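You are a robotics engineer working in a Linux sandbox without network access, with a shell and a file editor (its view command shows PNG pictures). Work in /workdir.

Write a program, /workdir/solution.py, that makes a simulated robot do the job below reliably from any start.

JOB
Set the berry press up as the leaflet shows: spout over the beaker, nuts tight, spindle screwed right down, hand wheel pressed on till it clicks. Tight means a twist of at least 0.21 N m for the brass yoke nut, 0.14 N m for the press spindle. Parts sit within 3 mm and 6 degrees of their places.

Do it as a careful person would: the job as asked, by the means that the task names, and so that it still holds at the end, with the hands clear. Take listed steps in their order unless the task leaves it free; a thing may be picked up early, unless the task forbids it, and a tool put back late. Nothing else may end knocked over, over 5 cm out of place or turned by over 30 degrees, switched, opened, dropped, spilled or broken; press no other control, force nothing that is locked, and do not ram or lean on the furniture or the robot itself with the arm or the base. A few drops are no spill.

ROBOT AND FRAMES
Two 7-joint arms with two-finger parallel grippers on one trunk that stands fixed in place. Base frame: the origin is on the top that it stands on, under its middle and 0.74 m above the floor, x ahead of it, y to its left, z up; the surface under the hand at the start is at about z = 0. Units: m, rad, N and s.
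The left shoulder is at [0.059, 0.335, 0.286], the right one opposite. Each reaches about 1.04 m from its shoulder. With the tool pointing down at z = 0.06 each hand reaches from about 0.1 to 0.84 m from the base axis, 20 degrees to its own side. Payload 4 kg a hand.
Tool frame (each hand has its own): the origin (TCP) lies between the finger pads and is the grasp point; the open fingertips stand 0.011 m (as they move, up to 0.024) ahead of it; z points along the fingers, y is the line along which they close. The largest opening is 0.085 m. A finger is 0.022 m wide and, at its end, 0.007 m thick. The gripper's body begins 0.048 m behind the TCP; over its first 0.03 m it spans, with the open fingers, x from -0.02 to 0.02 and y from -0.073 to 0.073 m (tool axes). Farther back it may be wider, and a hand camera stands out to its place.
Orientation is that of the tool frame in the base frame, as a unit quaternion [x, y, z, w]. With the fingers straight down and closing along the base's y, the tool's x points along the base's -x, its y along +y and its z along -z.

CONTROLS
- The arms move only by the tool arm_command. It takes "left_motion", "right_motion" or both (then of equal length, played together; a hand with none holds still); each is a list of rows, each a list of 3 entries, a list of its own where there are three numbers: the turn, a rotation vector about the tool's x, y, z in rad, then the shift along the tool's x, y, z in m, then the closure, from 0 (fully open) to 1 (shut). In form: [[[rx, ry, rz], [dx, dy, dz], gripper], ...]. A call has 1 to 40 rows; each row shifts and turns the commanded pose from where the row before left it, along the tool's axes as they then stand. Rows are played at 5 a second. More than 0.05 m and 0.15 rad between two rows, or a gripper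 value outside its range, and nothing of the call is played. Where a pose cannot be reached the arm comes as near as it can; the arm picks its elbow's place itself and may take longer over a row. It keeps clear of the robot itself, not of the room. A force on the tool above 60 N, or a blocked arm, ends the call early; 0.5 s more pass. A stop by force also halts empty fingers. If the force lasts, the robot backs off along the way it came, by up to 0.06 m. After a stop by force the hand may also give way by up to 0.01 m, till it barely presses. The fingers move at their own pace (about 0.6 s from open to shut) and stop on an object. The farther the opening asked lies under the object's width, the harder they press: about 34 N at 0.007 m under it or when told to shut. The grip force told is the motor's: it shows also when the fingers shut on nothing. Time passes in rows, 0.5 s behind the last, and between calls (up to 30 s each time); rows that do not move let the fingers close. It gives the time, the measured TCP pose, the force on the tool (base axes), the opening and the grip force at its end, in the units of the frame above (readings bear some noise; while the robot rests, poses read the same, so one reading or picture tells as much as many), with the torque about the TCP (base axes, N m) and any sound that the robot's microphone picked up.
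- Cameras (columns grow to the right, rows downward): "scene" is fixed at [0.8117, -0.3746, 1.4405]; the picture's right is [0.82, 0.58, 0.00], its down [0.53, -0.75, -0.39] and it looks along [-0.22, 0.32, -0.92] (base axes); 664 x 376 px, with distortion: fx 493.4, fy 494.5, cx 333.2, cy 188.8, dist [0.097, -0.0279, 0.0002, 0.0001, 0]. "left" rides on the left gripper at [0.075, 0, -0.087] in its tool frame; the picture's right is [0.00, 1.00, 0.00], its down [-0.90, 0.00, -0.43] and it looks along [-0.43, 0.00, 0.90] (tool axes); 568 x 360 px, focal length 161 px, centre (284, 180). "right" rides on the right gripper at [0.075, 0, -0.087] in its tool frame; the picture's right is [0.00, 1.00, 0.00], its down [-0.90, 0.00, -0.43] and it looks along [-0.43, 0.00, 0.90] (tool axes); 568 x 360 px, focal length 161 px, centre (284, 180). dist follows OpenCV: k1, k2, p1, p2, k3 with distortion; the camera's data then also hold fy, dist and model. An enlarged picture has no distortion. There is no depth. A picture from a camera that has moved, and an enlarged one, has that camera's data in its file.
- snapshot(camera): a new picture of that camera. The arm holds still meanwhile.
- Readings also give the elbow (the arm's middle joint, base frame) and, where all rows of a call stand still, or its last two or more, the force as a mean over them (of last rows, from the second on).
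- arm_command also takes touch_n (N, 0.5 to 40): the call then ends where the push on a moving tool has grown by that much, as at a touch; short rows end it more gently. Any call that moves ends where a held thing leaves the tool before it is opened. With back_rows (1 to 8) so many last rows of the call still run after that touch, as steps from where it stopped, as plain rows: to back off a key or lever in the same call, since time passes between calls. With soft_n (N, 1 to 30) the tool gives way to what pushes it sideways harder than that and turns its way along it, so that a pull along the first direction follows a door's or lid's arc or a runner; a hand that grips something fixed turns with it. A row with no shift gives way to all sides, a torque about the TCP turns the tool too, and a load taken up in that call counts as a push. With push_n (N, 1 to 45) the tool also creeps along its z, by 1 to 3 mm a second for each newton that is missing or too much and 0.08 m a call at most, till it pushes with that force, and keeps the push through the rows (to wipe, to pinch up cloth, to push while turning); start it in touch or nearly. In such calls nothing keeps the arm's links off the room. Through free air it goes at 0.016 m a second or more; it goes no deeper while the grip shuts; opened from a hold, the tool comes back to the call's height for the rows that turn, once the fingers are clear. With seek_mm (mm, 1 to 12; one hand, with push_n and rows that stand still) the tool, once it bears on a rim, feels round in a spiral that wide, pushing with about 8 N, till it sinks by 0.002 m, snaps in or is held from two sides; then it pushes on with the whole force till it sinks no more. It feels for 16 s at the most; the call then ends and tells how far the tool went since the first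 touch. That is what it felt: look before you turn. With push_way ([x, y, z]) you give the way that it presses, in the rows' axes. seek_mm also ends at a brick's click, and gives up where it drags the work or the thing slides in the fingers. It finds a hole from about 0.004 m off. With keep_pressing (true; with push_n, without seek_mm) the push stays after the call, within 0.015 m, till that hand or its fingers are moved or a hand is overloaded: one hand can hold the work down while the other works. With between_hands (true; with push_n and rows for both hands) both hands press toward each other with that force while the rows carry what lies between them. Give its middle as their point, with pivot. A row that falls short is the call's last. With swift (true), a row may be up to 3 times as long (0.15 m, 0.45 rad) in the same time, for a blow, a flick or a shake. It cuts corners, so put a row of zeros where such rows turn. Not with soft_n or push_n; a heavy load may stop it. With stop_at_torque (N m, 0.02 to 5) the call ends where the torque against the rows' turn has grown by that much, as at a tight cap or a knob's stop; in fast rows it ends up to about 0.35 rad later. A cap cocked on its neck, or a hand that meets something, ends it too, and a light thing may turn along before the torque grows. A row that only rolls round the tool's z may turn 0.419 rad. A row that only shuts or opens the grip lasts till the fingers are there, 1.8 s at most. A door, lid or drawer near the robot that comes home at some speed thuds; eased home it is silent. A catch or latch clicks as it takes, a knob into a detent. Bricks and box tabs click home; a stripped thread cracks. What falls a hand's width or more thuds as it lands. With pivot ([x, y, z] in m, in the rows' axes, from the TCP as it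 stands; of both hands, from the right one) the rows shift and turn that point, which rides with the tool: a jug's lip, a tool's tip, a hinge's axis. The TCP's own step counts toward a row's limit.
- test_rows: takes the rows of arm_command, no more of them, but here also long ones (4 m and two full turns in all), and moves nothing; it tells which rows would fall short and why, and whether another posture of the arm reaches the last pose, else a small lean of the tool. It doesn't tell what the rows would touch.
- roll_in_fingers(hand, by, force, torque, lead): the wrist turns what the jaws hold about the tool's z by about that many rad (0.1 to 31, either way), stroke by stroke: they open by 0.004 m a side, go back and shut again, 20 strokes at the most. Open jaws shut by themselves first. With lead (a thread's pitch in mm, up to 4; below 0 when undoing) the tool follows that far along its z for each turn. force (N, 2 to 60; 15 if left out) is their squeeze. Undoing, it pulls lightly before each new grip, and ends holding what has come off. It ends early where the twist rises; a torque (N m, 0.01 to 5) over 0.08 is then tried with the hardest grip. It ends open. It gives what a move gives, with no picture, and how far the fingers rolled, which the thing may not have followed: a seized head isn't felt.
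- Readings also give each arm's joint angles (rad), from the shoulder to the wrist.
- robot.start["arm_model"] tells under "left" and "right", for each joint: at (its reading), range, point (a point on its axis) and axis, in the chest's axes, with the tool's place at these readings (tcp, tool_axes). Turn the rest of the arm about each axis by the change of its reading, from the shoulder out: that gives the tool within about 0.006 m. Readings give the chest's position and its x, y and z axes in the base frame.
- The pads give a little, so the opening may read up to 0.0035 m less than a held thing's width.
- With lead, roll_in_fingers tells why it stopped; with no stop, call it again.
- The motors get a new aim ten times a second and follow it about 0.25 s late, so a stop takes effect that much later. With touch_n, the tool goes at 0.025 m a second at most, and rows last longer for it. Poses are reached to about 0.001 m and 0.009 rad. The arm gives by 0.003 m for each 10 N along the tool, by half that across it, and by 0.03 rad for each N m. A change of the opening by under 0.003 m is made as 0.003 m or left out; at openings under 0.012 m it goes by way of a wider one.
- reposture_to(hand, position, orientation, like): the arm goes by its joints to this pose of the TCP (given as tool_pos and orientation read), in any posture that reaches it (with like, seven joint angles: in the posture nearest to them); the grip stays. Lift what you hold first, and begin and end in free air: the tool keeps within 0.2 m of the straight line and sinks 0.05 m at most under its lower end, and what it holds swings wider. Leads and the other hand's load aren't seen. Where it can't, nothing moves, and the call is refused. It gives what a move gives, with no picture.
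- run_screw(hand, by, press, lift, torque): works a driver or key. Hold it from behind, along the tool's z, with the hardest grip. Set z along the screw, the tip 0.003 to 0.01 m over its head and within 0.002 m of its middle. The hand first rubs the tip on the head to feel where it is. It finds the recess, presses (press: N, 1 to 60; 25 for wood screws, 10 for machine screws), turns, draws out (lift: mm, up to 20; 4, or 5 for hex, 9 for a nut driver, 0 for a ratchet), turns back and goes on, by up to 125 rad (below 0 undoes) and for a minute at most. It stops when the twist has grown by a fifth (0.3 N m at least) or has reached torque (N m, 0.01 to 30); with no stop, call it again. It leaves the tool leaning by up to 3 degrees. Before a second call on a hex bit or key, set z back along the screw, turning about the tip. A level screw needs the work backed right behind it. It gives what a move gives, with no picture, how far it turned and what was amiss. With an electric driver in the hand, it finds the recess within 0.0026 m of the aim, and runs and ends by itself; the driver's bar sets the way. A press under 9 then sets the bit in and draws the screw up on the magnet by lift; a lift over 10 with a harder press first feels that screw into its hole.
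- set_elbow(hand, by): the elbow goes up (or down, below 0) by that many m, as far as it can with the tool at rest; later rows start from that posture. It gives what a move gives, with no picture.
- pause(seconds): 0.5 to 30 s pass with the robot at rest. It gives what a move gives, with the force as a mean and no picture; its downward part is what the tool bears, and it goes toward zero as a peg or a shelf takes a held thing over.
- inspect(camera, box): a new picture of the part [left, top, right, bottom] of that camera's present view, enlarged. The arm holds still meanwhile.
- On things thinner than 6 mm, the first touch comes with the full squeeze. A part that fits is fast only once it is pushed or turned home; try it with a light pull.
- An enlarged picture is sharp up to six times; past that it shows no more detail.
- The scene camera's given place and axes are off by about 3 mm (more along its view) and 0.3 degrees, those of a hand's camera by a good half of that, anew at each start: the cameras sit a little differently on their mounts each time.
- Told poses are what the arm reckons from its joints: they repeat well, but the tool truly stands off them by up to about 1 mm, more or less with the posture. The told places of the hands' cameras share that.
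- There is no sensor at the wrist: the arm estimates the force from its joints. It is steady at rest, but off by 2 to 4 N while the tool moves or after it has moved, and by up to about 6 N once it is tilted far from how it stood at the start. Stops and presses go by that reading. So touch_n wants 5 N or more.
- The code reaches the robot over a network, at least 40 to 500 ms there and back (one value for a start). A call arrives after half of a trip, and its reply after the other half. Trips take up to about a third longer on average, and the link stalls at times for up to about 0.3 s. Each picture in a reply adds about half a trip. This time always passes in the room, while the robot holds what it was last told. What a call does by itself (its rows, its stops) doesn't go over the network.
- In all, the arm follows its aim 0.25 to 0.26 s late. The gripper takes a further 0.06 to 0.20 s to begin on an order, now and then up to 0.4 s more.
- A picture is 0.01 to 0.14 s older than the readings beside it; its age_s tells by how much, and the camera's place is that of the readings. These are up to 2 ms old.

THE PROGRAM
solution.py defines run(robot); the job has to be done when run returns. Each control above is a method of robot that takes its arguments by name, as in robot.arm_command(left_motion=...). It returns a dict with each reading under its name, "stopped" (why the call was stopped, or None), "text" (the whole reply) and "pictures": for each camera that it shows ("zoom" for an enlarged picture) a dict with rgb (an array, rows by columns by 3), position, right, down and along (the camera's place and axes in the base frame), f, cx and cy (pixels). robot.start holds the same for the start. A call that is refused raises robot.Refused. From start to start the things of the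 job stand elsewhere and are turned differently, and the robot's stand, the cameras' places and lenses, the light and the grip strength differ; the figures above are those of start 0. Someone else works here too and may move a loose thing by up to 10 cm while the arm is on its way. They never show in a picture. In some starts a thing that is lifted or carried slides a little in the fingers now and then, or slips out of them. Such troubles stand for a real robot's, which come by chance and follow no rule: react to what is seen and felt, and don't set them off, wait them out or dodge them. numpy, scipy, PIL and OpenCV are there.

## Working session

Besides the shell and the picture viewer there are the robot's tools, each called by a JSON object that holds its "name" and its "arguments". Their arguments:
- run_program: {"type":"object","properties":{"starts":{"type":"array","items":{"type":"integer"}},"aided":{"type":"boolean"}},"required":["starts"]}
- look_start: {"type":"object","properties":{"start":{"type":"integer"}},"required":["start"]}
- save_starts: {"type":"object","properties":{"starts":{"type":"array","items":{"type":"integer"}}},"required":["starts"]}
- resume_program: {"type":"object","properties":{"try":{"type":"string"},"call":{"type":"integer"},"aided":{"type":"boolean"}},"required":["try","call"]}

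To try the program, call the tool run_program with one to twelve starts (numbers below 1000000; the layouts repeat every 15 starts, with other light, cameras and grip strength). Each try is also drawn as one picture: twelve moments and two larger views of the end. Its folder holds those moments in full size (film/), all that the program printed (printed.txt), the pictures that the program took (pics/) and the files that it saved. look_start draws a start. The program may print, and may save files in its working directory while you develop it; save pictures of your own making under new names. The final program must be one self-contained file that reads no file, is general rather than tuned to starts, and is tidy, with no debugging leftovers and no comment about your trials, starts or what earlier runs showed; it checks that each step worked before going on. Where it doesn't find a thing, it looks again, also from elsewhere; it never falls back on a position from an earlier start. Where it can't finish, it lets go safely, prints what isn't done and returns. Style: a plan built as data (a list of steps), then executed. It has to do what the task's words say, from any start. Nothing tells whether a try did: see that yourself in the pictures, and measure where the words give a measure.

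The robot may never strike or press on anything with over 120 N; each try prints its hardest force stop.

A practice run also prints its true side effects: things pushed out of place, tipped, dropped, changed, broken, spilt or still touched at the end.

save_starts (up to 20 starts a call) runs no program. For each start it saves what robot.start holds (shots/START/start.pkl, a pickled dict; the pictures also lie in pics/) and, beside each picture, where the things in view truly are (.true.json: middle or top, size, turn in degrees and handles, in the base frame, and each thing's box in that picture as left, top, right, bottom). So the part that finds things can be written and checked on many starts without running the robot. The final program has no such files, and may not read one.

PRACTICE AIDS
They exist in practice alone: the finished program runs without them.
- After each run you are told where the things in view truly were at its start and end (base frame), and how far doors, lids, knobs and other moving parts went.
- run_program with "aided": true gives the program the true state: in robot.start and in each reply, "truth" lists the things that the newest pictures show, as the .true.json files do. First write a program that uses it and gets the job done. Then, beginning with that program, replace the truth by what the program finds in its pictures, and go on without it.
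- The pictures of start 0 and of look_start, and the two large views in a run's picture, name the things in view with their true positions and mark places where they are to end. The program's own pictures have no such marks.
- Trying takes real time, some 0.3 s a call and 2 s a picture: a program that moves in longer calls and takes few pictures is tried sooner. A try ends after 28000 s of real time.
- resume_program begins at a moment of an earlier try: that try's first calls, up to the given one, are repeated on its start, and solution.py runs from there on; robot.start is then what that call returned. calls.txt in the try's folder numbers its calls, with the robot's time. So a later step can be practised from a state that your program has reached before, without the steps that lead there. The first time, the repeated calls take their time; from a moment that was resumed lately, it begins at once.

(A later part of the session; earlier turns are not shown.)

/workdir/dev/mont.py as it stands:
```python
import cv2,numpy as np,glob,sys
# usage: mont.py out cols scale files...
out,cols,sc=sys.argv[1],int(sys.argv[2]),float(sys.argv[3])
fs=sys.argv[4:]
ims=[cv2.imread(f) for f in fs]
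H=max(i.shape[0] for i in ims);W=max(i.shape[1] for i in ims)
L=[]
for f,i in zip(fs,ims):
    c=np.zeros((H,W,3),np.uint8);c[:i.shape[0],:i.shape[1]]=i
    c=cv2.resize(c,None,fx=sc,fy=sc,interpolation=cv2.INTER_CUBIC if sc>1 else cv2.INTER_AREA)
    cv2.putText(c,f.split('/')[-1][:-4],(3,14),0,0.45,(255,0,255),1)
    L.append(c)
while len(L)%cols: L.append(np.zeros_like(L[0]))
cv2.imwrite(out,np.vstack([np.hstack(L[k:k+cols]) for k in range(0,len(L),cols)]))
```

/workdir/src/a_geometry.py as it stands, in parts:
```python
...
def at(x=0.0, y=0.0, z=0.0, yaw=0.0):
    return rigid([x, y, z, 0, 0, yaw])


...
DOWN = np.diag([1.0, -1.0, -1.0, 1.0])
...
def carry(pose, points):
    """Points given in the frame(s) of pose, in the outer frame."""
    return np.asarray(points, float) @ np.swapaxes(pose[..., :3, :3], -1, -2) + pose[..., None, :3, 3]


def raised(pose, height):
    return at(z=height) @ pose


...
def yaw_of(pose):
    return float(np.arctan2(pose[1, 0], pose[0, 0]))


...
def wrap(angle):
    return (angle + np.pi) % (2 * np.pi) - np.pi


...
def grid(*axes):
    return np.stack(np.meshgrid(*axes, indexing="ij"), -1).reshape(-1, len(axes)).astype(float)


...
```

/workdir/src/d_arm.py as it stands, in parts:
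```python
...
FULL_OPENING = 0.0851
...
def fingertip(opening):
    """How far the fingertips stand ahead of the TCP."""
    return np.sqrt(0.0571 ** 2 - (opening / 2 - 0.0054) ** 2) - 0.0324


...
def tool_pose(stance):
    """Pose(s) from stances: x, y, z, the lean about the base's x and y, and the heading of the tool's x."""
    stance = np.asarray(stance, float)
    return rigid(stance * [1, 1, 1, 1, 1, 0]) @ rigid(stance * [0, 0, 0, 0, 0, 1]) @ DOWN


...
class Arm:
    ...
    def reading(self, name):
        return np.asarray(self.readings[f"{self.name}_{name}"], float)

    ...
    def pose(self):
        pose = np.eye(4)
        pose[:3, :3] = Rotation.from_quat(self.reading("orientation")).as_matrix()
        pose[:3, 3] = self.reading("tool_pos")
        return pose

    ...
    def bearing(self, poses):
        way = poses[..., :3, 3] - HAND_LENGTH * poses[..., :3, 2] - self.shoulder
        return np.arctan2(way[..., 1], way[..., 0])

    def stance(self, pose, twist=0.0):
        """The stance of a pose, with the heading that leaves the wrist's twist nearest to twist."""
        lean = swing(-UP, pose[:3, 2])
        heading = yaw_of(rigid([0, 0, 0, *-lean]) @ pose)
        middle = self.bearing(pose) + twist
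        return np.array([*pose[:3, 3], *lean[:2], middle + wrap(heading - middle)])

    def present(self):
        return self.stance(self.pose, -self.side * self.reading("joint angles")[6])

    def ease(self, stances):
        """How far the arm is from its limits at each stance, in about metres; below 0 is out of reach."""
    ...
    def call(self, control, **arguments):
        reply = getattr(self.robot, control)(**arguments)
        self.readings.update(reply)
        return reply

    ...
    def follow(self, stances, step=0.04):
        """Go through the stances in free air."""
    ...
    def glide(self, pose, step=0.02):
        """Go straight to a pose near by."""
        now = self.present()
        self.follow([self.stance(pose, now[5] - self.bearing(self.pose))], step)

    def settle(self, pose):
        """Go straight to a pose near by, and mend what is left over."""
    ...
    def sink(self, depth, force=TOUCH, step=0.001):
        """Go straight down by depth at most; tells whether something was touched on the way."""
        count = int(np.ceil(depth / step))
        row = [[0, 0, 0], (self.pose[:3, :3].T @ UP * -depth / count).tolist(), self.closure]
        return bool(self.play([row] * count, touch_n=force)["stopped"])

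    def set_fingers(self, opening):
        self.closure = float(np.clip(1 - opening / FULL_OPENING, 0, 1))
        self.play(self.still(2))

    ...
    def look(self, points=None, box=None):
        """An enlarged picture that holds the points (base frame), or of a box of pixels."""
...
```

```bash
cd /workdir; cat > dev/x_base.py <<'E'

np.set_printoptions(precision=4, suppress=True, linewidth=200)
import pickle
def truth(st):
    T={}
    for t in st.get('truth',[]):
        n=t['name'].split()[-1]
        if n=='nut' and n in T:
            if np.allclose(T[n]['centre'],t['centre']): continue
            n='nut2'
        T[n]=t
    return T
def tpose(T,k):
    t=T[k]; P=at(t['centre'][0],t['centre'][1],t['foot_top_z'][0],np.radians(t['yaw']))
    return P@at(y={'frame':0.038,'pan':0.0135}.get(k,0))
class X:
    def __init__(s,robot):
        s.robot=robot; s.rd=dict(robot.start); s.L=Arm(robot,s.rd,'left'); s.R=Arm(robot,s.rd,'right'); s.T=truth(robot.start)
        for a in (s.L,s.R):
            if a.reading('grasp_force')>5: a.closure=1.0
            else: a.closure=float(np.clip(1-a.opening/FULL_OPENING,0,1))
    def scene(s,*keys):
        r=s.L.call('snapshot',camera='scene'); t=truth(r); s.T.update(t)
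        for k in keys: print('   truth',k,{a:t[k][a] for a in('centre','yaw','tilt','foot_top_z')} if k in t else None)
    def snap(s,a,*keys):
        r=a.call('snapshot',camera=a.name); t=truth(r); s.T.update(t)
        for k in keys: print('   truth',k,{a:t[k][a] for a in('centre','yaw','tilt','foot_top_z')} if k in t else None)
    def over(s,a,pose,h=0.33,twist=0.0):
        now=a.present(); end=a.stance(pose,twist)
        u=now.copy(); u[2]=max(h,now[2]); v=end.copy(); v[2]=max(h,end[2])
        a.follow([u,v,end])
    def park(s,a):
        s.over(a,tool_pose([0.28,0.30*a.side,0.36,0,0,0]),0.36)
    def state(s,a,tag):
        print(tag,a.pose[:3,3],'open %.4f'%a.opening,'grip',a.reading('grasp_force'),'F',a.reading('wrist_force'),'M',a.reading('moment'),'t',s.rd['t'])
    def pick(s,a,G,opening,width):
        a.closure=1-opening/FULL_OPENING
        s.over(a,raised(G,0.06)); a.settle(raised(G,0.02)); a.settle(G); s.state(a,' at grasp')
        a.set_fingers(max(0,width-0.008)); s.state(a,' gripped')
        a.glide(raised(a.pose,0.06),0.01); s.state(a,' lifted')
    def place(s,a,G,above,depth,opening,h=0.33):
        s.over(a,raised(G,above+0.03),h); a.settle(raised(G,above)); s.state(a,' above')
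        hit=a.sink(depth); s.state(a,' sunk %s'%hit); print('   dz to plan %.4f'%(a.pose[2,3]-G[2,3]),s.rd['stopped'])
        a.set_fingers(opening); s.state(a,' opened')
        a.glide(raised(a.pose,0.05),0.01)
def grip(height,width,x=0,y=0,yaw=0):
    return at(x,y,height+fingertip(width),yaw)@DOWN
def best(a,pairs):
    return max(pairs,key=lambda p:min(a.ease(a.stance(q)) for q in p)-0.02*sum(abs(wrap(a.stance(q)[5]-a.bearing(q))) for q in p))
E
cat > dev/x1.py <<'E'
def run(robot):
    x=X(robot); L,R=x.L,x.R
    x.park(L); x.park(R); x.scene()
    F=tpose(x.T,'frame'); fy=yaw_of(F)
    print('BEAKER'); P=tpose(x.T,'beaker')
    G=at(*P[:3,3],0.6)@grip(0.030,0.05); x.pick(R,G,0.08,0.05)
    Q=F@at(0,-0.088,0.013); G=at(*Q[:3,3],fy-np.pi/2)@grip(0.030,0.05)
    x.over(R,raised(G,.1),twist=0); x.place(R,G,0.015,0.03,0.075,h=0.1); x.park(R); x.scene('beaker','frame')
    print('PAN'); P=tpose(x.T,'pan'); Q=F@at(z=0.085)
    g=[grip(0.013,0.003,0,0.0545,yaw) for yaw in (0,np.pi)]
    G,H=best(L,[(P@k,Q@k) for k in g]); x.pick(L,G,0.02,0.003); x.snap(L,'pan')
    x.place(L,H,0.015,0.035,0.015); x.park(L); x.scene('pan','frame','beaker')
E
cat > dev/x.sh <<'E'
#!/bin/bash
cd /workdir; cat src/a_geometry.py src/b_vision.py src/d_arm.py dev/x_base.py dev/$1.py > solution.py; python3 -c "import solution"
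E
chmod +x dev/x.sh; dev/x.sh x1
```

```text
(no output)
```

{"name": "run_program", "arguments": {"starts": [4], "aided": true}}

```text
start 4: the program ran to its end; ended at 105 s after 45 calls; force stops 0; side effects: none; picture: runs/009_start4/film.png
truly, at the start (base frame, m): berry press frame middle [0.427, -0.058, 0.116], turned -101.0 degrees; juice beaker middle [0.205, -0.002, 0.028], turned -65.0 degrees; juice pan middle [0.354, 0.276, 0.016], turned -102.0 degrees; currant basket middle [0.189, -0.197, 0.038], turned -137.0 degrees; press plate middle [0.212, -0.347, 0.014], turned -143.0 degrees; pressure block middle [0.393, -0.366, 0.015], turned -90.0 degrees; press yoke middle [0.603, 0.257, 0.011], turned 117.0 degrees; brass yoke nut middle [0.289, 0.041, 0.009], turned 95.0 degrees; brass yoke nut middle [0.443, 0.122, 0.009], turned -39.0 degrees; press spindle middle [0.488, -0.263, 0.015], turned -44.0 degrees; black hand wheel middle [0.534, -0.4, 0.014], turned -83.0 degrees; spindle holder middle [0.45, -0.23, 0.02], turned -90.0 degrees; press leaflet middle [0.669, -0.093, 0.133], turned -88.0 degrees
truly, at the end (base frame, m): berry press frame middle [0.427, -0.058, 0.116], turned -101.0 degrees; juice beaker middle [0.375, -0.048, 0.042], turned 70.0 degrees; juice pan middle [0.448, -0.062, 0.094], turned -102.0 degrees; currant basket middle [0.189, -0.197, 0.038], turned -137.0 degrees; press plate middle [0.212, -0.347, 0.014], turned -143.0 degrees; pressure block middle [0.393, -0.366, 0.015], turned -90.0 degrees; press yoke middle [0.603, 0.257, 0.011], turned 117.0 degrees; brass yoke nut middle [0.289, 0.041, 0.009], turned 95.0 degrees; brass yoke nut middle [0.443, 0.122, 0.009], turned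 -39.0 degrees; press spindle middle [0.488, -0.263, 0.015], turned -44.0 degrees; black hand wheel middle [0.534, -0.4, 0.014], turned -83.0 degrees; spindle holder middle [0.45, -0.23, 0.02], turned -90.0 degrees
BEAKER
 at grasp [ 0.2049 -0.0019  0.0518] open 0.0800 grip 0.1 F [-0.1 -0.6  0. ] M [ 0.15  0.01 -0.2 ] t 29.1
 gripped [ 0.2048 -0.002   0.0516] open 0.0497 grip 32.1 F [-0.1 -0.9  0.2] M [ 0.32 -0.06 -0.12] t 31.1
 lifted [ 0.2057 -0.0012  0.1114] open 0.0497 grip 32.1 F [-0.1 -0.8 -2.1] M [ 0.27 -0.05 -0.19] t 33.5
 above [ 0.3779 -0.0487  0.0786] open 0.0497 grip 32.0 F [-0.4 -0.2 -0.2] M [ 0.02 -0.17  0.01] t 48.5
 sunk True [ 0.3777 -0.0485  0.0715] open 0.0497 grip 32.3 F [-1.6 -0.5  0. ] M [ 0.16 -0.21 -0.05] t 51.4
   dz to plan 0.0073 stopped in row 12 (right hand): the force on the tool changed by as much as was asked; the commanded pose now lies on the row's line, as far along as the tool got
 opened [ 0.3781 -0.0484  0.0717] open 0.0747 grip 0.1 F [-0.7 -0.8  0.6] M [ 0.26 -0.19 -0.1 ] t 52.6
   truth beaker {'centre': [0.375, -0.048, 0.042], 'yaw': 70.0, 'tilt': 0, 'foot_top_z': [0.015, 0.07]}
   truth frame {'centre': [0.427, -0.058, 0.116], 'yaw': -101.0, 'tilt': 0, 'foot_top_z': [0.0, 0.231]}
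PAN
 at grasp [0.4198 0.2612 0.0376] open 0.0196 grip 0.1 F [ 1.1  1.6 -0.8] M [-0.29  0.01  0.06] t 78.7
 gripped [0.42   0.2613 0.0376] open 0.0037 grip 29.3 F [ 1.8  1.9 -0.8] M [-0.29  0.05  0.04] t 80.2
 lifted [0.42   0.2615 0.0978] open 0.0037 grip 28.5 F [ 1.9  1.1 -3. ] M [-0.27  0.16  0.05] t 82.5
   truth pan {'centre': [0.354, 0.275, 0.075], 'yaw': -102.0, 'tilt': 1, 'foot_top_z': [0.058, 0.091]}
 above [ 0.5179 -0.0756  0.1376] open 0.0037 grip 29.0 F [ 1.1  1.3 -1.3] M [-0.23  0.01  0.08] t 91.3
 sunk True [ 0.5168 -0.0752  0.1206] open 0.0037 grip 29.5 F [-0.2  3.4 -1.2] M [-0.48 -0.1   0.01] t 95.9
   dz to plan -0.0020 stopped in row 20 (left hand): the force on the tool changed by as much as was asked; the commanded pose now lies on the row's line, as far along as the tool got
 opened [ 0.5175 -0.0759  0.121 ] open 0.0147 grip 0.1 F [0.8 3.1 0.1] M [-0.47  0.07  0.02] t 97.1
   truth pan {'centre': [0.448, -0.062, 0.094], 'yaw': -102.0, 'tilt': 0, 'foot_top_z': [0.078, 0.109]}
   truth frame {'centre': [0.427, -0.058, 0.116], 'yaw': -101.0, 'tilt': 0, 'foot_top_z': [0.0, 0.231]}
   truth beaker {'centre': [0.375, -0.048, 0.042], 'yaw': 70.0, 'tilt': 0, 'foot_top_z': [0.015, 0.07]}
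```

View /workdir/runs/009_start4/film.png

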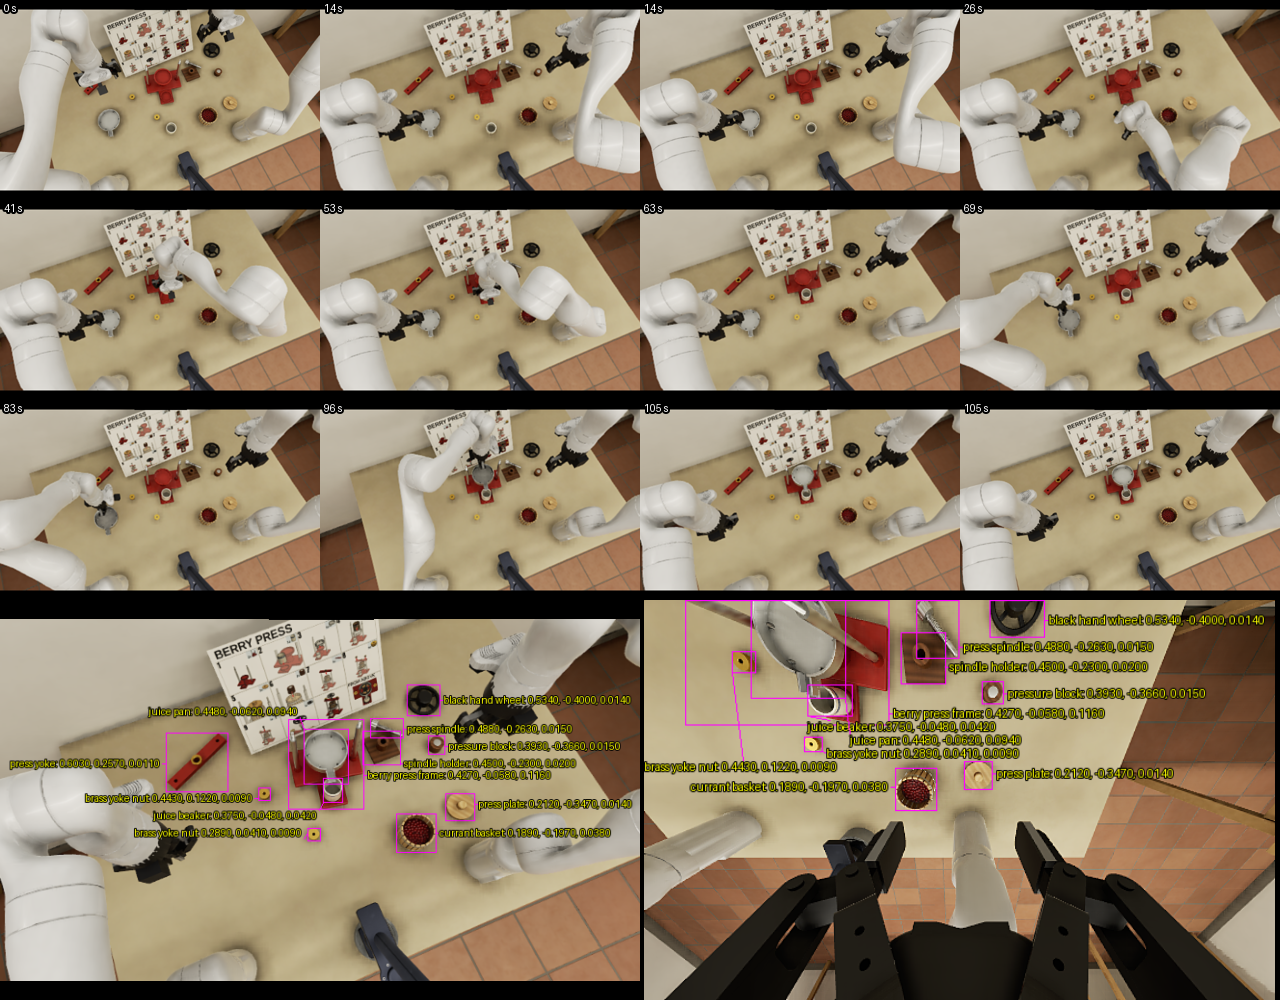

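```bash
cd /workdir; tail -22 runs/009_start4/calls.txt | cut -c1-200
```

```text
24 62.7 s arm_command
25 62.8 s snapshot
26 69.5 s arm_command
27 71.0 s arm_command
28 72.1 s arm_command
29 73.1 s arm_command
30 74.3 s arm_command
31 75.7 s arm_command
32 76.7 s arm_command
33 77.7 s arm_command
34 78.7 s arm_command
35 80.2 s arm_command
36 82.5 s arm_command
37 82.7 s snapshot
38 88.7 s arm_command
39 90.3 s arm_command
40 91.3 s arm_command
41 95.9 s arm_command
42 97.1 s arm_command
43 99.3 s arm_command
44 105.2 s arm_command
45 105.3 s snapshot
```

```bash
cd /workdir; sed -i "s/'frame':0.038/'frame':0.035/" dev/x_base.py; cat > dev/x2.py <<'E'
def run(robot):
    x=X(robot); L,R=x.L,x.R
    x.scene()
    F=tpose(x.T,'frame'); fy=yaw_of(F); T0=dict(x.T)
    print('BASKET'); P=tpose(x.T,'basket'); Q=F@at(z=0.085)
    G=at(*P[:3,3],0.0)@grip(0.055,0.004,0,-0.0392); H=Q@at(yaw=np.pi)@at(yaw=-0.45)@grip(0.055,0.004,0,-0.0392)
    H=best(R,[(Q@at(yaw=a)@grip(0.055,0.004,0,-0.0392),) for a in (0.45,-0.45,np.pi+.45,np.pi-.45)])[0]
    x.pick(R,G,0.022,0.004); x.snap(R,'basket')
    x.place(R,H,0.03,0.04,0.016); x.park(R); x.scene('basket','pan')
    print('PLATE'); P=tpose(x.T,'plate'); Q=F@at(z=0.135)
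    G=at(*P[:3,3],0.0)@grip(0.014,0.022); H=best(R,[(Q@at(yaw=a+np.pi/4)@grip(0.014,0.022),) for a in np.arange(4)*np.pi/2])[0]
    x.pick(R,G,0.045,0.022); x.snap(R,'plate')
    x.place(R,H,0.03,0.04,0.032); x.park(R); x.scene('plate','basket')
    z=x.T['plate']['foot_top_z'][1]
    print('BLOCK'); P=tpose(x.T,'block'); Q=F@at(z=z)
    G=at(*P[:3,3],0.0)@grip(0.012,0.038); H=best(R,[(Q@at(yaw=a+np.pi/4)@grip(0.012,0.038),) for a in np.arange(4)*np.pi/2])[0]
    x.pick(R,G,0.065,0.038); x.snap(R,'block')
    x.place(R,H,0.012,0.03,0.05); x.park(R); x.scene('block','plate')
    print('YOKE'); P=tpose(x.T,'yoke'); Q=F@at(z=0.201)
    G,H=best(L,[(P@at(yaw=a)@grip(0.003,0.03),Q@at(yaw=b)@grip(0.003,0.03)) for a in (0,np.pi) for b in (0,np.pi)])
    x.pick(L,G,0.055,0.03); x.snap(L,'yoke')
    x.place(L,H,0.035,0.04,0.045); x.park(L); x.scene('yoke','frame','block')
E
dev/x.sh x2
```

```text
(no output)
```

{"name": "resume_program", "arguments": {"try": "009_start4", "call": 45, "aided": true}}

```text
start 4: the program crashed; ended at 110 s after 2 calls; force stops 0; side effects: none; picture: runs/010_start4/film.png
truly, at the start (base frame, m): berry press frame middle [0.427, -0.058, 0.116], turned -101.0 degrees; juice beaker middle [0.205, -0.002, 0.028], turned -65.0 degrees; juice pan middle [0.354, 0.276, 0.016], turned -102.0 degrees; currant basket middle [0.189, -0.197, 0.038], turned -137.0 degrees; press plate middle [0.212, -0.347, 0.014], turned -143.0 degrees; pressure block middle [0.393, -0.366, 0.015], turned -90.0 degrees; press yoke middle [0.603, 0.257, 0.011], turned 117.0 degrees; brass yoke nut middle [0.289, 0.041, 0.009], turned 95.0 degrees; brass yoke nut middle [0.443, 0.122, 0.009], turned -39.0 degrees; press spindle middle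 [0.488, -0.263, 0.015], turned -44.0 degrees; black hand wheel middle [0.534, -0.4, 0.014], turned -83.0 degrees; spindle holder middle [0.45, -0.23, 0.02], turned -90.0 degrees; press leaflet middle [0.669, -0.093, 0.133], turned -88.0 degrees
truly, at the end (base frame, m): berry press frame middle [0.427, -0.058, 0.116], turned -101.0 degrees; juice beaker middle [0.375, -0.048, 0.042], turned 70.0 degrees; juice pan middle [0.448, -0.062, 0.094], turned -102.0 degrees; currant basket middle [0.189, -0.197, 0.038], turned -137.0 degrees; press plate middle [0.212, -0.347, 0.014], turned -143.0 degrees; pressure block middle [0.393, -0.366, 0.015], turned -90.0 degrees; press yoke middle [0.603, 0.257, 0.011], turned 117.0 degrees; brass yoke nut middle [0.289, 0.041, 0.009], turned 95.0 degrees; brass yoke nut middle [0.443, 0.122, 0.009], turned -39.0 degrees; press spindle middle [0.488, -0.263, 0.015], turned -44.0 degrees; black hand wheel middle [0.534, -0.4, 0.014], turned -83.0 degrees; spindle holder middle [0.45, -0.23, 0.02], turned -90.0 degrees
BASKET
Traceback (most recent call last):
  File "solution.py", line 533, in run
    x.pick(R,G,0.022,0.004); x.snap(R,'basket')
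    ~~~~~~^^^^^^^^^^^^^^^^^
  File "solution.py", line 514, in pick
    s.over(a,raised(G,0.06)); a.settle(raised(G,0.02)); a.settle(G); s.state(a,' at grasp')
    ~~~~~~^^^^^^^^^^^^^^^^^^
  File "solution.py", line 507, in over
    a.follow([u,v,end])
    ~~~~~~~~^^^^^^^^^^^
  File "solution.py", line 435, in follow
    raise Trouble(f"the {self.name} arm fell short")
<run_path>.Trouble: the right arm fell short
```

```bash
cd /workdir; cat runs/010_start4/calls.txt | tail -3; ls runs/010_start4; cat > /tmp/t.py <<'E'
import sys; sys.path.insert(0,'/workdir')
from solution import *
a=Arm(None,{}, 'right')
for yaw in (0,0.6,1.2,1.57,2.5):
  for z in (.08,.14,.33):
    G=at(.189,-.197,0,yaw)@grip(0.055,0.004,0,-0.0392); G[2,3]=z
    print(yaw,z,a.stance(G),a.ease(a.stance(G)))
E
python3 /tmp/t.py
```

```text
45 105.3 s snapshot
46 105.4 s snapshot
47 110.2 s arm_command
calls.txt
film
film.png
pics
printed.txt
solution.py
0 0.08 [ 0.189  -0.2362  0.08    0.     -0.      0.    ] -0.07418414636094828
0 0.14 [ 0.189  -0.2362  0.14    0.     -0.      0.    ] -0.03602251202356155
0 0.33 [ 0.189  -0.2362  0.33    0.     -0.      0.    ] 0.03030732983865711
0.6 0.08 [ 0.2111 -0.2294  0.08    0.     -0.      0.6   ] -0.055269729020687136
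0.6 0.14 [ 0.2111 -0.2294  0.14    0.     -0.      0.6   ] -0.020037173095475563
0.6 0.33 [ 0.2111 -0.2294  0.33    0.     -0.      0.6   ] 0.052413093184277754
1.2 0.08 [ 0.2255 -0.2112  0.08    0.     -0.      1.2   ] -0.035742817807819155
1.2 0.14 [ 0.2255 -0.2112  0.14    0.     -0.      1.2   ] -0.0031243509092554467
1.2 0.33 [ 0.2255 -0.2112  0.33    0.     -0.      1.2   ] 0.07456442893792362
1.57 0.08 [ 0.2282 -0.197   0.08    0.     -0.      1.57  ] -0.026208075281924398
1.57 0.14 [ 0.2282 -0.197   0.14    0.     -0.      1.57  ] 0.005262064135096667
1.57 0.33 [ 0.2282 -0.197   0.33    0.     -0.      1.57  ] 0.08519603460696737
2.5 0.08 [ 0.2125 -0.1656  0.08    0.     -0.      2.5   ] -0.017429398351220732
2.5 0.14 [ 0.2125 -0.1656  0.14    0.     -0.      2.5   ] 0.013048921596071905
2.5 0.33 [ 0.2125 -0.1656  0.33    0.     -0.      2.5   ] 0.09198165538513021
```

```bash
cd /workdir; python3 - <<'E'
s=open('dev/x2.py').read()
s=s.replace("    x.scene()\n","    x.scene(); x.over(R,tool_pose([0.35,-0.65,0.36,0,0,-0.5]),0.36)\n")
a,b=s.split("    z=x.T['plate']")
a=a.replace("best(R","best(L").replace("x.pick(R","x.pick(L").replace("x.snap(R","x.snap(L").replace("x.place(R","x.place(L").replace("x.park(R)","x.park(L)")
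a=a.replace("G=at(*P[:3,3],0.0)@grip(0.055","G=at(*P[:3,3],-0.5)@grip(0.055").replace("G=at(*P[:3,3],0.0)@grip(0.014","G=at(*P[:3,3],-0.5)@grip(0.014")
open('dev/x2.py','w').write(a+"    z=x.T['plate']"+b)
E
dev/x.sh x2
```

```text
(no output)
```

{"name": "resume_program", "arguments": {"try": "009_start4", "call": 45, "aided": true}}

```text
start 4: the program crashed; ended at 162 s after 25 calls; force stops 0; side effects: none; picture: runs/011_start4/film.png
truly, at the start (base frame, m): berry press frame middle [0.427, -0.058, 0.116], turned -101.0 degrees; juice beaker middle [0.205, -0.002, 0.028], turned -65.0 degrees; juice pan middle [0.354, 0.276, 0.016], turned -102.0 degrees; currant basket middle [0.189, -0.197, 0.038], turned -137.0 degrees; press plate middle [0.212, -0.347, 0.014], turned -143.0 degrees; pressure block middle [0.393, -0.366, 0.015], turned -90.0 degrees; press yoke middle [0.603, 0.257, 0.011], turned 117.0 degrees; brass yoke nut middle [0.289, 0.041, 0.009], turned 95.0 degrees; brass yoke nut middle [0.443, 0.122, 0.009], turned -39.0 degrees; press spindle middle [0.488, -0.263, 0.015], turned -44.0 degrees; black hand wheel middle [0.534, -0.4, 0.014], turned -83.0 degrees; spindle holder middle [0.45, -0.23, 0.02], turned -90.0 degrees; press leaflet middle [0.669, -0.093, 0.133], turned -88.0 degrees
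truly, at the end (base frame, m): berry press frame middle [0.427, -0.058, 0.116], turned -101.0 degrees; juice beaker middle [0.375, -0.048, 0.042], turned 70.0 degrees; juice pan middle [0.448, -0.062, 0.094], turned -102.0 degrees; currant basket middle [0.46, -0.065, 0.127], turned 176.0 degrees; press plate middle [0.212, -0.347, 0.014], turned -143.0 degrees; pressure block middle [0.393, -0.366, 0.015], turned -90.0 degrees; press yoke middle [0.603, 0.257, 0.011], turned 117.0 degrees; brass yoke nut middle [0.289, 0.041, 0.009], turned 95.0 degrees; brass yoke nut middle [0.443, 0.122, 0.009], turned -39.0 degrees; press spindle middle [0.488, -0.263, 0.015], turned -44.0 degrees; black hand wheel middle [0.534, -0.4, 0.014], turned -83.0 degrees; spindle holder middle [0.45, -0.23, 0.02], turned -90.0 degrees
BASKET
 at grasp [ 0.1701 -0.2318  0.0795] open 0.0221 grip 0.1 F [ 1.   1.7 -0.7] M [-0.28  0.1   0.05] t 125.4
 gripped [ 0.1703 -0.2319  0.0795] open 0.0060 grip 33.1 F [ 1.7  0.3 -0.6] M [-0.15  0.14 -0.08] t 126.6
 lifted [ 0.1701 -0.2318  0.1405] open 0.0060 grip 32.6 F [ 1.5  1.2 -2.2] M [-0.14  0.29  0.05] t 129.2
   truth basket {'centre': [0.188, -0.198, 0.098], 'yaw': -137.0, 'tilt': 0, 'foot_top_z': [0.061, 0.136]}
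 above [ 0.4241 -0.0743  0.1949] open 0.0060 grip 32.3 F [ 0.8  2.  -4.1] M [-0.38  0.11 -0.14] t 139.2
 sunk True [ 0.4232 -0.074   0.1691] open 0.0060 grip 32.8 F [ 0.1  0.4 -1. ] M [-0.16 -0.02  0.09] t 145.7
   dz to plan 0.0045 stopped in row 29 (left hand): the force on the tool changed by as much as was asked; the commanded pose now lies on the row's line, as far along as the tool got
 opened [ 0.4232 -0.074   0.1692] open 0.0161 grip 0.0 F [0.  0.7 1.1] M [-0.18 -0.09  0.1 ] t 146.9
   truth basket {'centre': [0.46, -0.065, 0.127], 'yaw': 176.0, 'tilt': 0, 'foot_top_z': [0.089, 0.164]}
   truth pan {'centre': [0.448, -0.062, 0.094], 'yaw': -102.0, 'tilt': 0, 'foot_top_z': [0.078, 0.109]}
PLATE
Traceback (most recent call last):
  File "solution.py", line 537, in run
    x.pick(L,G,0.045,0.022); x.snap(L,'plate')
    ~~~~~~^^^^^^^^^^^^^^^^^
  File "solution.py", line 514, in pick
    s.over(a,raised(G,0.06)); a.settle(raised(G,0.02)); a.settle(G); s.state(a,' at grasp')
    ~~~~~~^^^^^^^^^^^^^^^^^^
  File "solution.py", line 507, in over
    a.follow([u,v,end])
    ~~~~~~~~^^^^^^^^^^^
  File "solution.py", line 435, in follow
    raise Trouble(f"the {self.name} arm fell short")
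<run_path>.Trouble: the left arm fell short
```

```bash
cd /workdir; grep snapshot runs/011_start4/calls.txt | tail -1; python3 - <<'E'
s=open('dev/x2.py').read()
a,b=s.split("    print('BASKET')"); b=b[b.index("    print('PLATE')"):]
a=a.replace("x.over(R,tool_pose([0.35,-0.65,0.36,0,0,-0.5]),0.36)","")
b=b.replace("x.pick(L,G,0.045,0.022); x.snap(L,'plate')","L.follow([np.array([.25,-.2,.33,0,0,-.5]),np.array([.22,-.32,.13,0,0,-.5])]); x.pick(L,G,0.045,0.022,h=0.1); x.snap(L,'plate'); L.follow([np.array([.22,-.32,.13,0,0,-.5]),np.array([.25,-.2,.3,0,0,-.5])])")
open('dev/x3.py','w').write(a+b)
s=open('dev/x_base.py').read()
s=s.replace("def pick(s,a,G,opening,width):","def pick(s,a,G,opening,width,h=0.33):").replace("s.over(a,raised(G,0.06));","s.over(a,raised(G,0.06),h);")
open('dev/x_base.py','w').write(s)
E
dev/x.sh x3
```

```text
69 154.6 s snapshot
```

{"name": "resume_program", "arguments": {"try": "011_start4", "call": 69, "aided": true}}

```text
start 4: the program ran to its end; ended at 296 s after 69 calls; force stops 0; side effects: none; picture: runs/012_start4/film.png
truly, at the start (base frame, m): berry press frame middle [0.427, -0.058, 0.116], turned -101.0 degrees; juice beaker middle [0.205, -0.002, 0.028], turned -65.0 degrees; juice pan middle [0.354, 0.276, 0.016], turned -102.0 degrees; currant basket middle [0.189, -0.197, 0.038], turned -137.0 degrees; press plate middle [0.212, -0.347, 0.014], turned -143.0 degrees; pressure block middle [0.393, -0.366, 0.015], turned -90.0 degrees; press yoke middle [0.603, 0.257, 0.011], turned 117.0 degrees; brass yoke nut middle [0.289, 0.041, 0.009], turned 95.0 degrees; brass yoke nut middle [0.443, 0.122, 0.009], turned -39.0 degrees; press spindle middle [0.488, -0.263, 0.015], turned -44.0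 degrees; black hand wheel middle [0.534, -0.4, 0.014], turned -83.0 degrees; spindle holder middle [0.45, -0.23, 0.02], turned -90.0 degrees; press leaflet middle [0.669, -0.093, 0.133], turned -88.0 degrees
truly, at the end (base frame, m): berry press frame middle [0.427, -0.058, 0.116], turned -101.0 degrees; juice beaker middle [0.375, -0.048, 0.042], turned 70.0 degrees; juice pan middle [0.448, -0.062, 0.094], turned -102.0 degrees; currant basket middle [0.46, -0.065, 0.127], turned 176.0 degrees; press plate middle [0.46, -0.066, 0.153], turned -171.0 degrees; pressure block middle [0.46, -0.065, 0.166], turned -56.0 degrees; press yoke middle [0.461, -0.065, 0.211], turned 79.0 degrees; brass yoke nut middle [0.289, 0.041, 0.009], turned 95.0 degrees; brass yoke nut middle [0.443, 0.122, 0.009], turned -39.0 degrees; press spindle middle [0.488, -0.263, 0.015], turned -44.0 degrees; black hand wheel middle [0.534, -0.4, 0.014], turned -83.0 degrees; spindle holder middle [0.45, -0.23, 0.02], turned -90.0 degrees
.4607 -0.065   0.1779] open 0.0315 grip 0.0 F [-1.4  0.9 -0.8] M [-0.05 -0.17  0.04] t 197.2
   truth plate {'centre': [0.461, -0.066, 0.153], 'yaw': -171.0, 'tilt': 0, 'foot_top_z': [0.139, 0.167]}
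   truth basket {'centre': [0.46, -0.065, 0.127], 'yaw': 176.0, 'tilt': 0, 'foot_top_z': [0.089, 0.164]}
BLOCK
 at grasp [ 0.3932 -0.3659  0.0348] open 0.0649 grip 0.1 F [-0.8 -0.1  0.5] M [-0.04 -0.24  0.02] t 219.1
 gripped [ 0.394  -0.3662  0.0347] open 0.0375 grip 32.0 F [-1.3 -0.1  0.5] M [-0.03 -0.26 -0.09] t 221.0
 lifted [ 0.3935 -0.3667  0.0938] open 0.0375 grip 32.7 F [-1.8 -0.5  0.7] M [ 0.17 -0.31 -0.12] t 223.4
   truth block {'centre': [0.392, -0.366, 0.074], 'yaw': -90.0, 'tilt': 0, 'foot_top_z': [0.059, 0.089]}
 above [ 0.461  -0.0648  0.2138] open 0.0375 grip 32.9 F [-0.6 -1.8  2.3] M [ 0.43  0.   -0.01] t 233.6
 sunk False [ 0.4615 -0.0647  0.1859] open 0.0375 grip 32.5 F [-1.1 -0.6  4.2] M [ 0.03 -0.06 -0.03] t 240.2
   dz to plan -0.0162 None
 opened [ 0.4614 -0.0646  0.1859] open 0.0504 grip 0.1 F [-0.9  0.1  0.1] M [ 0.08 -0.14 -0.03] t 241.8
   truth block {'centre': [0.46, -0.065, 0.166], 'yaw': -56.0, 'tilt': 0, 'foot_top_z': [0.151, 0.181]}
   truth plate {'centre': [0.46, -0.066, 0.153], 'yaw': -171.0, 'tilt': 0, 'foot_top_z': [0.139, 0.167]}
YOKE
 at grasp [0.6032 0.2571 0.027 ] open 0.0557 grip 0.0 F [1.6 1.5 1. ] M [-0.23  0.24  0.08] t 264.1
 gripped [0.603  0.2571 0.027 ] open 0.0299 grip 27.5 F [1.1 1.4 1. ] M [-0.17  0.29  0.12] t 265.5
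 lifted [0.6029 0.2575 0.0867] open 0.0299 grip 27.1 F [ 1.4  1.7 -2.5] M [-0.28  0.18  0.03] t 267.9
   truth yoke {'centre': [0.603, 0.257, 0.071], 'yaw': 117.0, 'tilt': 0, 'foot_top_z': [0.06, 0.082]}
 above [ 0.4611 -0.0648  0.2622] open 0.0299 grip 27.3 F [ 1.3  1.2 -4.1] M [-0.19  0.2   0.05] t 278.1
 sunk True [ 0.4612 -0.0649  0.227 ] open 0.0299 grip 26.9 F [ 1.5  2.  -1.9] M [-0.17 -0.04  0.14] t 286.6
   dz to plan -0.0009 stopped in row 40 (left hand): the force on the tool changed by as much as was asked; the commanded pose now lies on the row's line, as far along as the tool got
 opened [ 0.4612 -0.065   0.227 ] open 0.0449 grip 0.0 F [0.9 1.9 0.4] M [-0.16 -0.02  0.08] t 287.9
   truth yoke {'centre': [0.461, -0.065, 0.211], 'yaw': 79.0, 'tilt': 0, 'foot_top_z': [0.2, 0.222]}
   truth frame {'centre': [0.427, -0.058, 0.116], 'yaw': -101.0, 'tilt': 0, 'foot_top_z': [0.0, 0.231]}
   truth block {'centre': [0.46, -0.065, 0.166], 'yaw': -56.0, 'tilt': 0, 'foot_top_z': [0.151, 0.181]}
```

```bash
cd /workdir; grep -E "sunk|dz|gripped" runs/012_start4/printed.txt | head -3; tail -1 runs/012_start4/calls.txt; cat > dev/x4.py <<'E'
def run(robot):
    x=X(robot); L,R=x.L,x.R
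    x.scene()
    F=tpose(x.T,'frame'); fy=yaw_of(F); T0=dict(x.T)
    print('NUT'); P=tpose(x.T,'nut'); Q=F@at(x=-0.078,z=0.231)
    G=at(*P[:3,3],-0.5)@grip(0.005,0.029); H=at(*Q[:3,3],-0.7)@grip(0.005,0.029)
    x.pick(L,G,0.05,0.029); x.snap(L,'nut'); L.look(carry(L.pose,grid([-.025,.025],[-.025,.025],[0,.03])))
    x.over(L,raised(H,.03)); L.settle(raised(H,0.006)); x.state(L,'above')
    L.look(carry(L.pose,grid([-.025,.025],[-.025,.025],[0,.05])))
    hit=L.sink(0.02,step=0.0005); x.state(L,'sunk'); print(L.pose[2,3]-H[2,3]); x.snap(L,'nut')
    for by in (6.28,6.28,31,31):
        r=L.call('roll_in_fingers',hand='left',by=by,force=15,lead=1.25,torque=0.3); print(r['text'][:600]); print([k for k in r if k not in robot.start]); x.state(L,'rolled'); x.snap(L,'nut')
E
dev/x.sh x4
```

```text
 gripped [ 0.2114 -0.347   0.0382] open 0.0221 grip 32.2 F [0.4 2.7 1. ] M [-0.44 -0.02  0.05] t 174.7
 sunk True [ 0.4607 -0.0649  0.178 ] open 0.0221 grip 31.9 F [-1.4  1.3 -0.1] M [-0.06 -0.17  0.04] t 196.0
   dz to plan 0.0046 stopped in row 30 (left hand): the force on the tool changed by as much as was asked; the commanded pose now lies on the row's line, as far along as the tool got
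138 295.8 s snapshot
```

{"name": "resume_program", "arguments": {"try": "012_start4", "call": 138, "aided": true}}

```text
start 4: the program ran to its end; ended at 532 s after 30 calls; force stops 0; side effects: none; picture: runs/013_start4/film.png
truly, at the start (base frame, m): berry press frame middle [0.427, -0.058, 0.116], turned -101.0 degrees; juice beaker middle [0.205, -0.002, 0.028], turned -65.0 degrees; juice pan middle [0.354, 0.276, 0.016], turned -102.0 degrees; currant basket middle [0.189, -0.197, 0.038], turned -137.0 degrees; press plate middle [0.212, -0.347, 0.014], turned -143.0 degrees; pressure block middle [0.393, -0.366, 0.015], turned -90.0 degrees; press yoke middle [0.603, 0.257, 0.011], turned 117.0 degrees; brass yoke nut middle [0.289, 0.041, 0.009], turned 95.0 degrees; brass yoke nut middle [0.443, 0.122, 0.009], turned -39.0 degrees; press spindle middle [0.488, -0.263, 0.015], turned -44.0 degrees; black hand wheel middle [0.534, -0.4, 0.014], turned -83.0 degrees; spindle holder middle [0.45, -0.23, 0.02], turned -90.0 degrees; press leaflet middle [0.669, -0.093, 0.133], turned -88.0 degrees
truly, at the end (base frame, m): berry press frame middle [0.427, -0.058, 0.116], turned -101.0 degrees; juice beaker middle [0.375, -0.048, 0.042], turned 70.0 degrees; juice pan middle [0.448, -0.062, 0.094], turned -102.0 degrees; currant basket middle [0.46, -0.065, 0.127], turned 176.0 degrees; press plate middle [0.46, -0.065, 0.153], turned -171.0 degrees; pressure block middle [0.46, -0.065, 0.166], turned -56.0 degrees; press yoke middle [0.461, -0.065, 0.211], turned 79.0 degrees; brass yoke nut middle [0.476, 0.012, 0.224], turned -143.0 degrees; brass yoke nut middle [0.443, 0.122, 0.009], turned -39.0 degrees; press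 spindle middle [0.488, -0.263, 0.015], turned -44.0 degrees; black hand wheel middle [0.534, -0.4, 0.014], turned -83.0 degrees; press leaflet middle [0.669, -0.093, 0.133], turned -88.0 degrees; spindle holder middle [0.45, -0.23, 0.02], turned -90.0 degrees
orce: [0.3, 1.0, -1.3]
left_mean force: [0.35, 1.06, -1.51]
left_moment: [-0.11, 0.07, -0.02]
left_opening: 0.0444
left_grasp_force: 0.1
left_joint angles: [0.162, 0.74, -0.988, 1.255, 0.6, 1.447, 2.74]
left_elbow: [0.3371, 0.293, 0.5999]
right_tool_pos: [0.281, -0.301, 0.3597]
right_orientation: [1.0, 0.002, -0.002, -0.003]
right_wrist_force: [-1.2, 0.0, 0.1]
right_mean force: [-1.22, 0.04, 0.13]
right_moment: [0.0, -0.2, -0.06]
right_opening: 0.0504
right_grasp_force: 0.0
right_joint
['left_mean force', 'right_mean force', 'fingers rolled', 'strokes']
rolled [0.4763 0.0128 0.2558] open 0.0444 grip 0.1 F [ 0.3  1.  -1.3] M [-0.11  0.07 -0.02] t 384.2
   truth nut {'centre': [0.476, 0.012, 0.23], 'yaw': 81.0, 'tilt': 0, 'foot_top_z': [0.222, 0.239]}
t: 456.0
left_tool_pos: [0.4764, 0.0128, 0.2526]
left_orientation: [0.422, 0.907, 0.005, -0.001]
left_wrist_force: [0.7, 1.4, 0.4]
left_mean force: [0.69, 1.37, 0.48]
left_moment: [-0.22, 0.08, -0.02]
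left_opening: 0.0444
left_grasp_force: 0.2
left_joint angles: [0.183, 0.733, -0.955, 1.257, 0.592, 1.442, 2.929]
left_elbow: [0.3339, 0.2869, 0.602]
right_tool_pos: [0.281, -0.301, 0.3597]
right_orientation: [1.0, 0.002, -0.002, -0.003]
right_wrist_force: [-1.4, -0.4, 0.2]
right_mean force: [-1.38, -0.29, 0.3]
right_moment: [0.06, -0.23, -0.06]
right_opening: 0.0504
right_grasp_force: 0.2
right_j
['left_mean force', 'right_mean force', 'fingers rolled', 'strokes']
rolled [0.4764 0.0128 0.2526] open 0.0444 grip 0.2 F [0.7 1.4 0.4] M [-0.22  0.08 -0.02] t 456.0
   truth nut {'centre': [0.476, 0.012, 0.227], 'yaw': -110.0, 'tilt': 0, 'foot_top_z': [0.219, 0.236]}
t: 531.9
left_tool_pos: [0.4762, 0.013, 0.2512]
left_orientation: [0.751, -0.66, -0.008, -0.004]
left_wrist_force: [1.2, 1.8, 0.4]
left_mean force: [1.27, 1.79, 0.35]
left_moment: [-0.18, 0.23, -0.08]
left_opening: 0.0444
left_grasp_force: 0.0
left_joint angles: [0.473, 0.588, -0.326, 1.26, 0.194, 1.337, 0.646]
left_elbow: [0.2692, 0.2289, 0.637]
right_tool_pos: [0.281, -0.301, 0.3597]
right_orientation: [1.0, 0.002, -0.002, -0.003]
right_wrist_force: [-1.4, -0.1, 0.2]
right_mean force: [-1.5, -0.16, 0.25]
right_moment: [0.01, -0.25, -0.05]
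right_opening: 0.0504
right_grasp_force: 0.1
right_jo
['left_mean force', 'right_mean force', 'fingers rolled', 'strokes']
rolled [0.4762 0.013  0.2512] open 0.0444 grip 0.0 F [1.2 1.8 0.4] M [-0.18  0.23 -0.08] t 531.9
   truth nut {'centre': [0.476, 0.012, 0.224], 'yaw': -143.0, 'tilt': 0, 'foot_top_z': [0.216, 0.233]}
```

```bash
cd /workdir; cat runs/013_start4/printed.txt | cut -c1-900; ls runs/013_start4/pics | grep png
```

```text
NUT
 at grasp [0.2898 0.0414 0.029 ] open 0.0497 grip 0.1 F [ 0.3  0.5 -0.7] M [-0.1   0.08 -0.05] t 310.5
 gripped [0.2898 0.0414 0.0289] open 0.0292 grip 32.6 F [ 0.9  0.4 -1.2] M [-0.17  0.15 -0.02] t 312.5
 lifted [0.2894 0.0408 0.0888] open 0.0292 grip 32.2 F [0.9 1.4 0.3] M [-0.18  0.12 -0.01] t 314.9
   truth nut {'centre': [0.289, 0.041, 0.068], 'yaw': 95.0, 'tilt': 0, 'foot_top_z': [0.06, 0.077]}
above [0.4766 0.0112 0.2658] open 0.0292 grip 32.8 F [-0.1  0.4 -0.4] M [-0.04 -0.02 -0.06] t 324.7
sunk [0.4764 0.0122 0.2584] open 0.0292 grip 32.7 F [1.9 3.2 0.6] M [-0.38  0.24  0.09] t 329.5
-0.0015702048958490256
   truth nut {'centre': [0.476, 0.012, 0.238], 'yaw': 84.0, 'tilt': 0, 'foot_top_z': [0.229, 0.247]}
t: 352.3
left_tool_pos: [0.4759, 0.0134, 0.2571]
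left_orientation: [0.34, 0.94, -0.003, -0.001]
left_wrist_force: [1.1, 1.8, 0.1]
left_mean force: [1.04, 1.52, 0.01]
left_moment: [-0.26, 0.23, -0.11]
left_opening: 0.0444
left_grasp_force: 0.0
left_joint angles: [0.103, 0.824, -1.196, 1.253, 0.749, 1.524, 2.649]
left_elbow: [0.364, 0.3079, 0.576]
right_tool_pos: [0.2811, -0.301, 0.3597]
right_orientation: [1.0, 0.002, -0.002, -0.003]
right_wrist_force: [-1.2, 0.0, 0.3]
right_mean force: [-1.1, 0.05, 0.29]
right_moment: [0.01, -0.18, -0.05]
right_opening: 0.0504
right_grasp_force: 0.0
right_join
['left_mean force', 'right_mean force', 'fingers rolled', 'strokes']
rolled [0.4759 0.0134 0.2571] open 0.0444 grip 0.0 F [1.1 1.8 0.1] M [-0.26  0.23 -0.11] t 352.3
   truth nut {'centre': [0.476, 0.012, 0.231], 'yaw': 81.0, 'tilt': 0, 'foot_top_z': [0.223, 0.24]}
t: 384.2
left_tool_pos: [0.4763, 0.0128, 0.2558]
left_orientation: [0.337, 0.942, -0.002, -0.001]
left_wrist_force: [0.3, 1.0, -1.3]
left_mean force: [0.35, 1.06, -1.51]
left_moment: [-0.11, 0.07, -0.02]
left_opening: 0.0444
left_grasp_force: 0.1
left_joint angles: [0.162, 0.74, -0.988, 1.255, 0.6, 1.447, 2.74]
left_elbow: [0.3371, 0.293, 0.5999]
right_tool_pos: [0.281, -0.301, 0.3597]
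right_orientation: [1.0, 0.002, -0.002, -0.003]
right_wrist_force: [-1.2, 0.0, 0.1]
right_mean force: [-1.22, 0.04, 0.13]
right_moment: [0.0, -0.2, -0.06]
right_opening: 0.0504
right_grasp_force: 0.0
right_joint
['left_mean force', 'right_mean force', 'fingers rolled', 'strokes']
rolled [0.4763 0.0128 0.2558] open 0.0444 grip 0.1 F [ 0.3  1.  -1.3] M [-0.11  0.07 -0.02] t 384.2
   truth nut {'centre': [0.476, 0.012, 0.23], 'yaw': 81.0, 'tilt': 0, 'foot_top_z': [0.222, 0.239]}
t: 456.0
left_tool_pos: [0.4764, 0.0128, 0.2526]
left_orientation: [0.422, 0.907, 0.005, -0.001]
left_wrist_force: [0.7, 1.4, 0.4]
left_mean force: [0.69, 1.37, 0.48]
left_moment: [-0.22, 0.08, -0.02]
left_opening: 0.0444
left_grasp_force: 0.2
left_joint angles: [0.183, 0.733, -0.955, 1.257, 0.592, 1.442, 2.929]
left_elbow: [0.3339, 0.2869, 0.602]
right_tool_pos: [0.281, -0.301, 0.3597]
right_orientation: [1.0, 0.002, -0.002, -0.003]
right_wrist_force: [-1.4, -0.4, 0.2]
right_mean force: [-1.38, -0.29, 0.3]
right_moment: [0.06, -0.23, -0.06]
right_opening: 0.0504
right_grasp_force: 0.2
right_j
['left_mean force', 'right_mean force', 'fingers rolled', 'strokes']
rolled [0.4764 0.0128 0.2526] open 0.0444 grip 0.2 F [0.7 1.4 0.4] M [-0.22  0.08 -0.02] t 456.0
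   truth nut {'centre': [0.476, 0.012, 0.227], 'yaw': -110.0, 'tilt': 0, 'foot_top_z': [0.219, 0.236]}
t: 531.9
left_tool_pos: [0.4762, 0.013, 0.2512]
left_orientation: [0.751, -0.66, -0.008, -0.004]
left_wrist_force: [1.2, 1.8, 0.4]
left_mean force: [1.27, 1.79, 0.35]
left_moment: [-0.18, 0.23, -0.08]
left_opening: 0.0444
left_grasp_force: 0.0
left_joint angles: [0.473, 0.588, -0.326, 1.26, 0.194, 1.337, 0.646]
left_elbow: [0.2692, 0.2289, 0.637]
right_tool_pos: [0.281, -0.301, 0.3597]
right_orientation: [1.0, 0.002, -0.002, -0.003]
right_wrist_force: [-1.4, -0.1, 0.2]
right_mean force: [-1.5, -0.16, 0.25]
right_moment: [0.01, -0.25, -0.05]
right_opening: 0.0504
right_grasp_force: 0.1
right_jo
['left_mean force', 'right_mean force', 'fingers rolled', 'strokes']
rolled [0.4762 0.013  0.2512] open 0.0444 grip 0.0 F [1.2 1.8 0.4] M [-0.18  0.23 -0.08] t 531.9
   truth nut {'centre': [0.476, 0.012, 0.224], 'yaw': -143.0, 'tilt': 0, 'foot_top_z': [0.216, 0.233]}
174_scene.png
175_scene.png
188_left.png
189_zoom.png
195_zoom.png
198_left.png
201_left.png
204_left.png
207_left.png
210_left.png
```

```bash
cd /workdir; tail -8 runs/013_start4/calls.txt; cat >> dev/x_base.py <<'E'
def said(r):
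    print('   SAID',' | '.join(l for l in r['text'].split('\n') if not l.startswith(('left_','right_','chest','t:'))),'| stopped:',r['stopped'])
E
cat > dev/x5.py <<'E'
def run(robot):
    x=X(robot); L,R=x.L,x.R
    for by,tq in ((31,0.3),(3,0.3),(3,0.4)):
        r=L.call('roll_in_fingers',hand='left',by=by,force=15,lead=1.25,torque=tq); said(r); x.state(L,'rolled'); x.snap(L,'nut','frame')
E
dev/x.sh x5; python3 dev/mont.py /tmp/m.png 2 1 runs/013_start4/pics/189_zoom.png runs/013_start4/pics/195_zoom.png runs/013_start4/pics/198_left.png runs/013_start4/pics/210_left.png
```

```text
161 352.3 s roll_in_fingers
162 352.4 s snapshot
163 384.2 s roll_in_fingers
164 384.4 s snapshot
165 456.0 s roll_in_fingers
166 456.1 s snapshot
167 531.9 s roll_in_fingers
168 532.0 s snapshot
```

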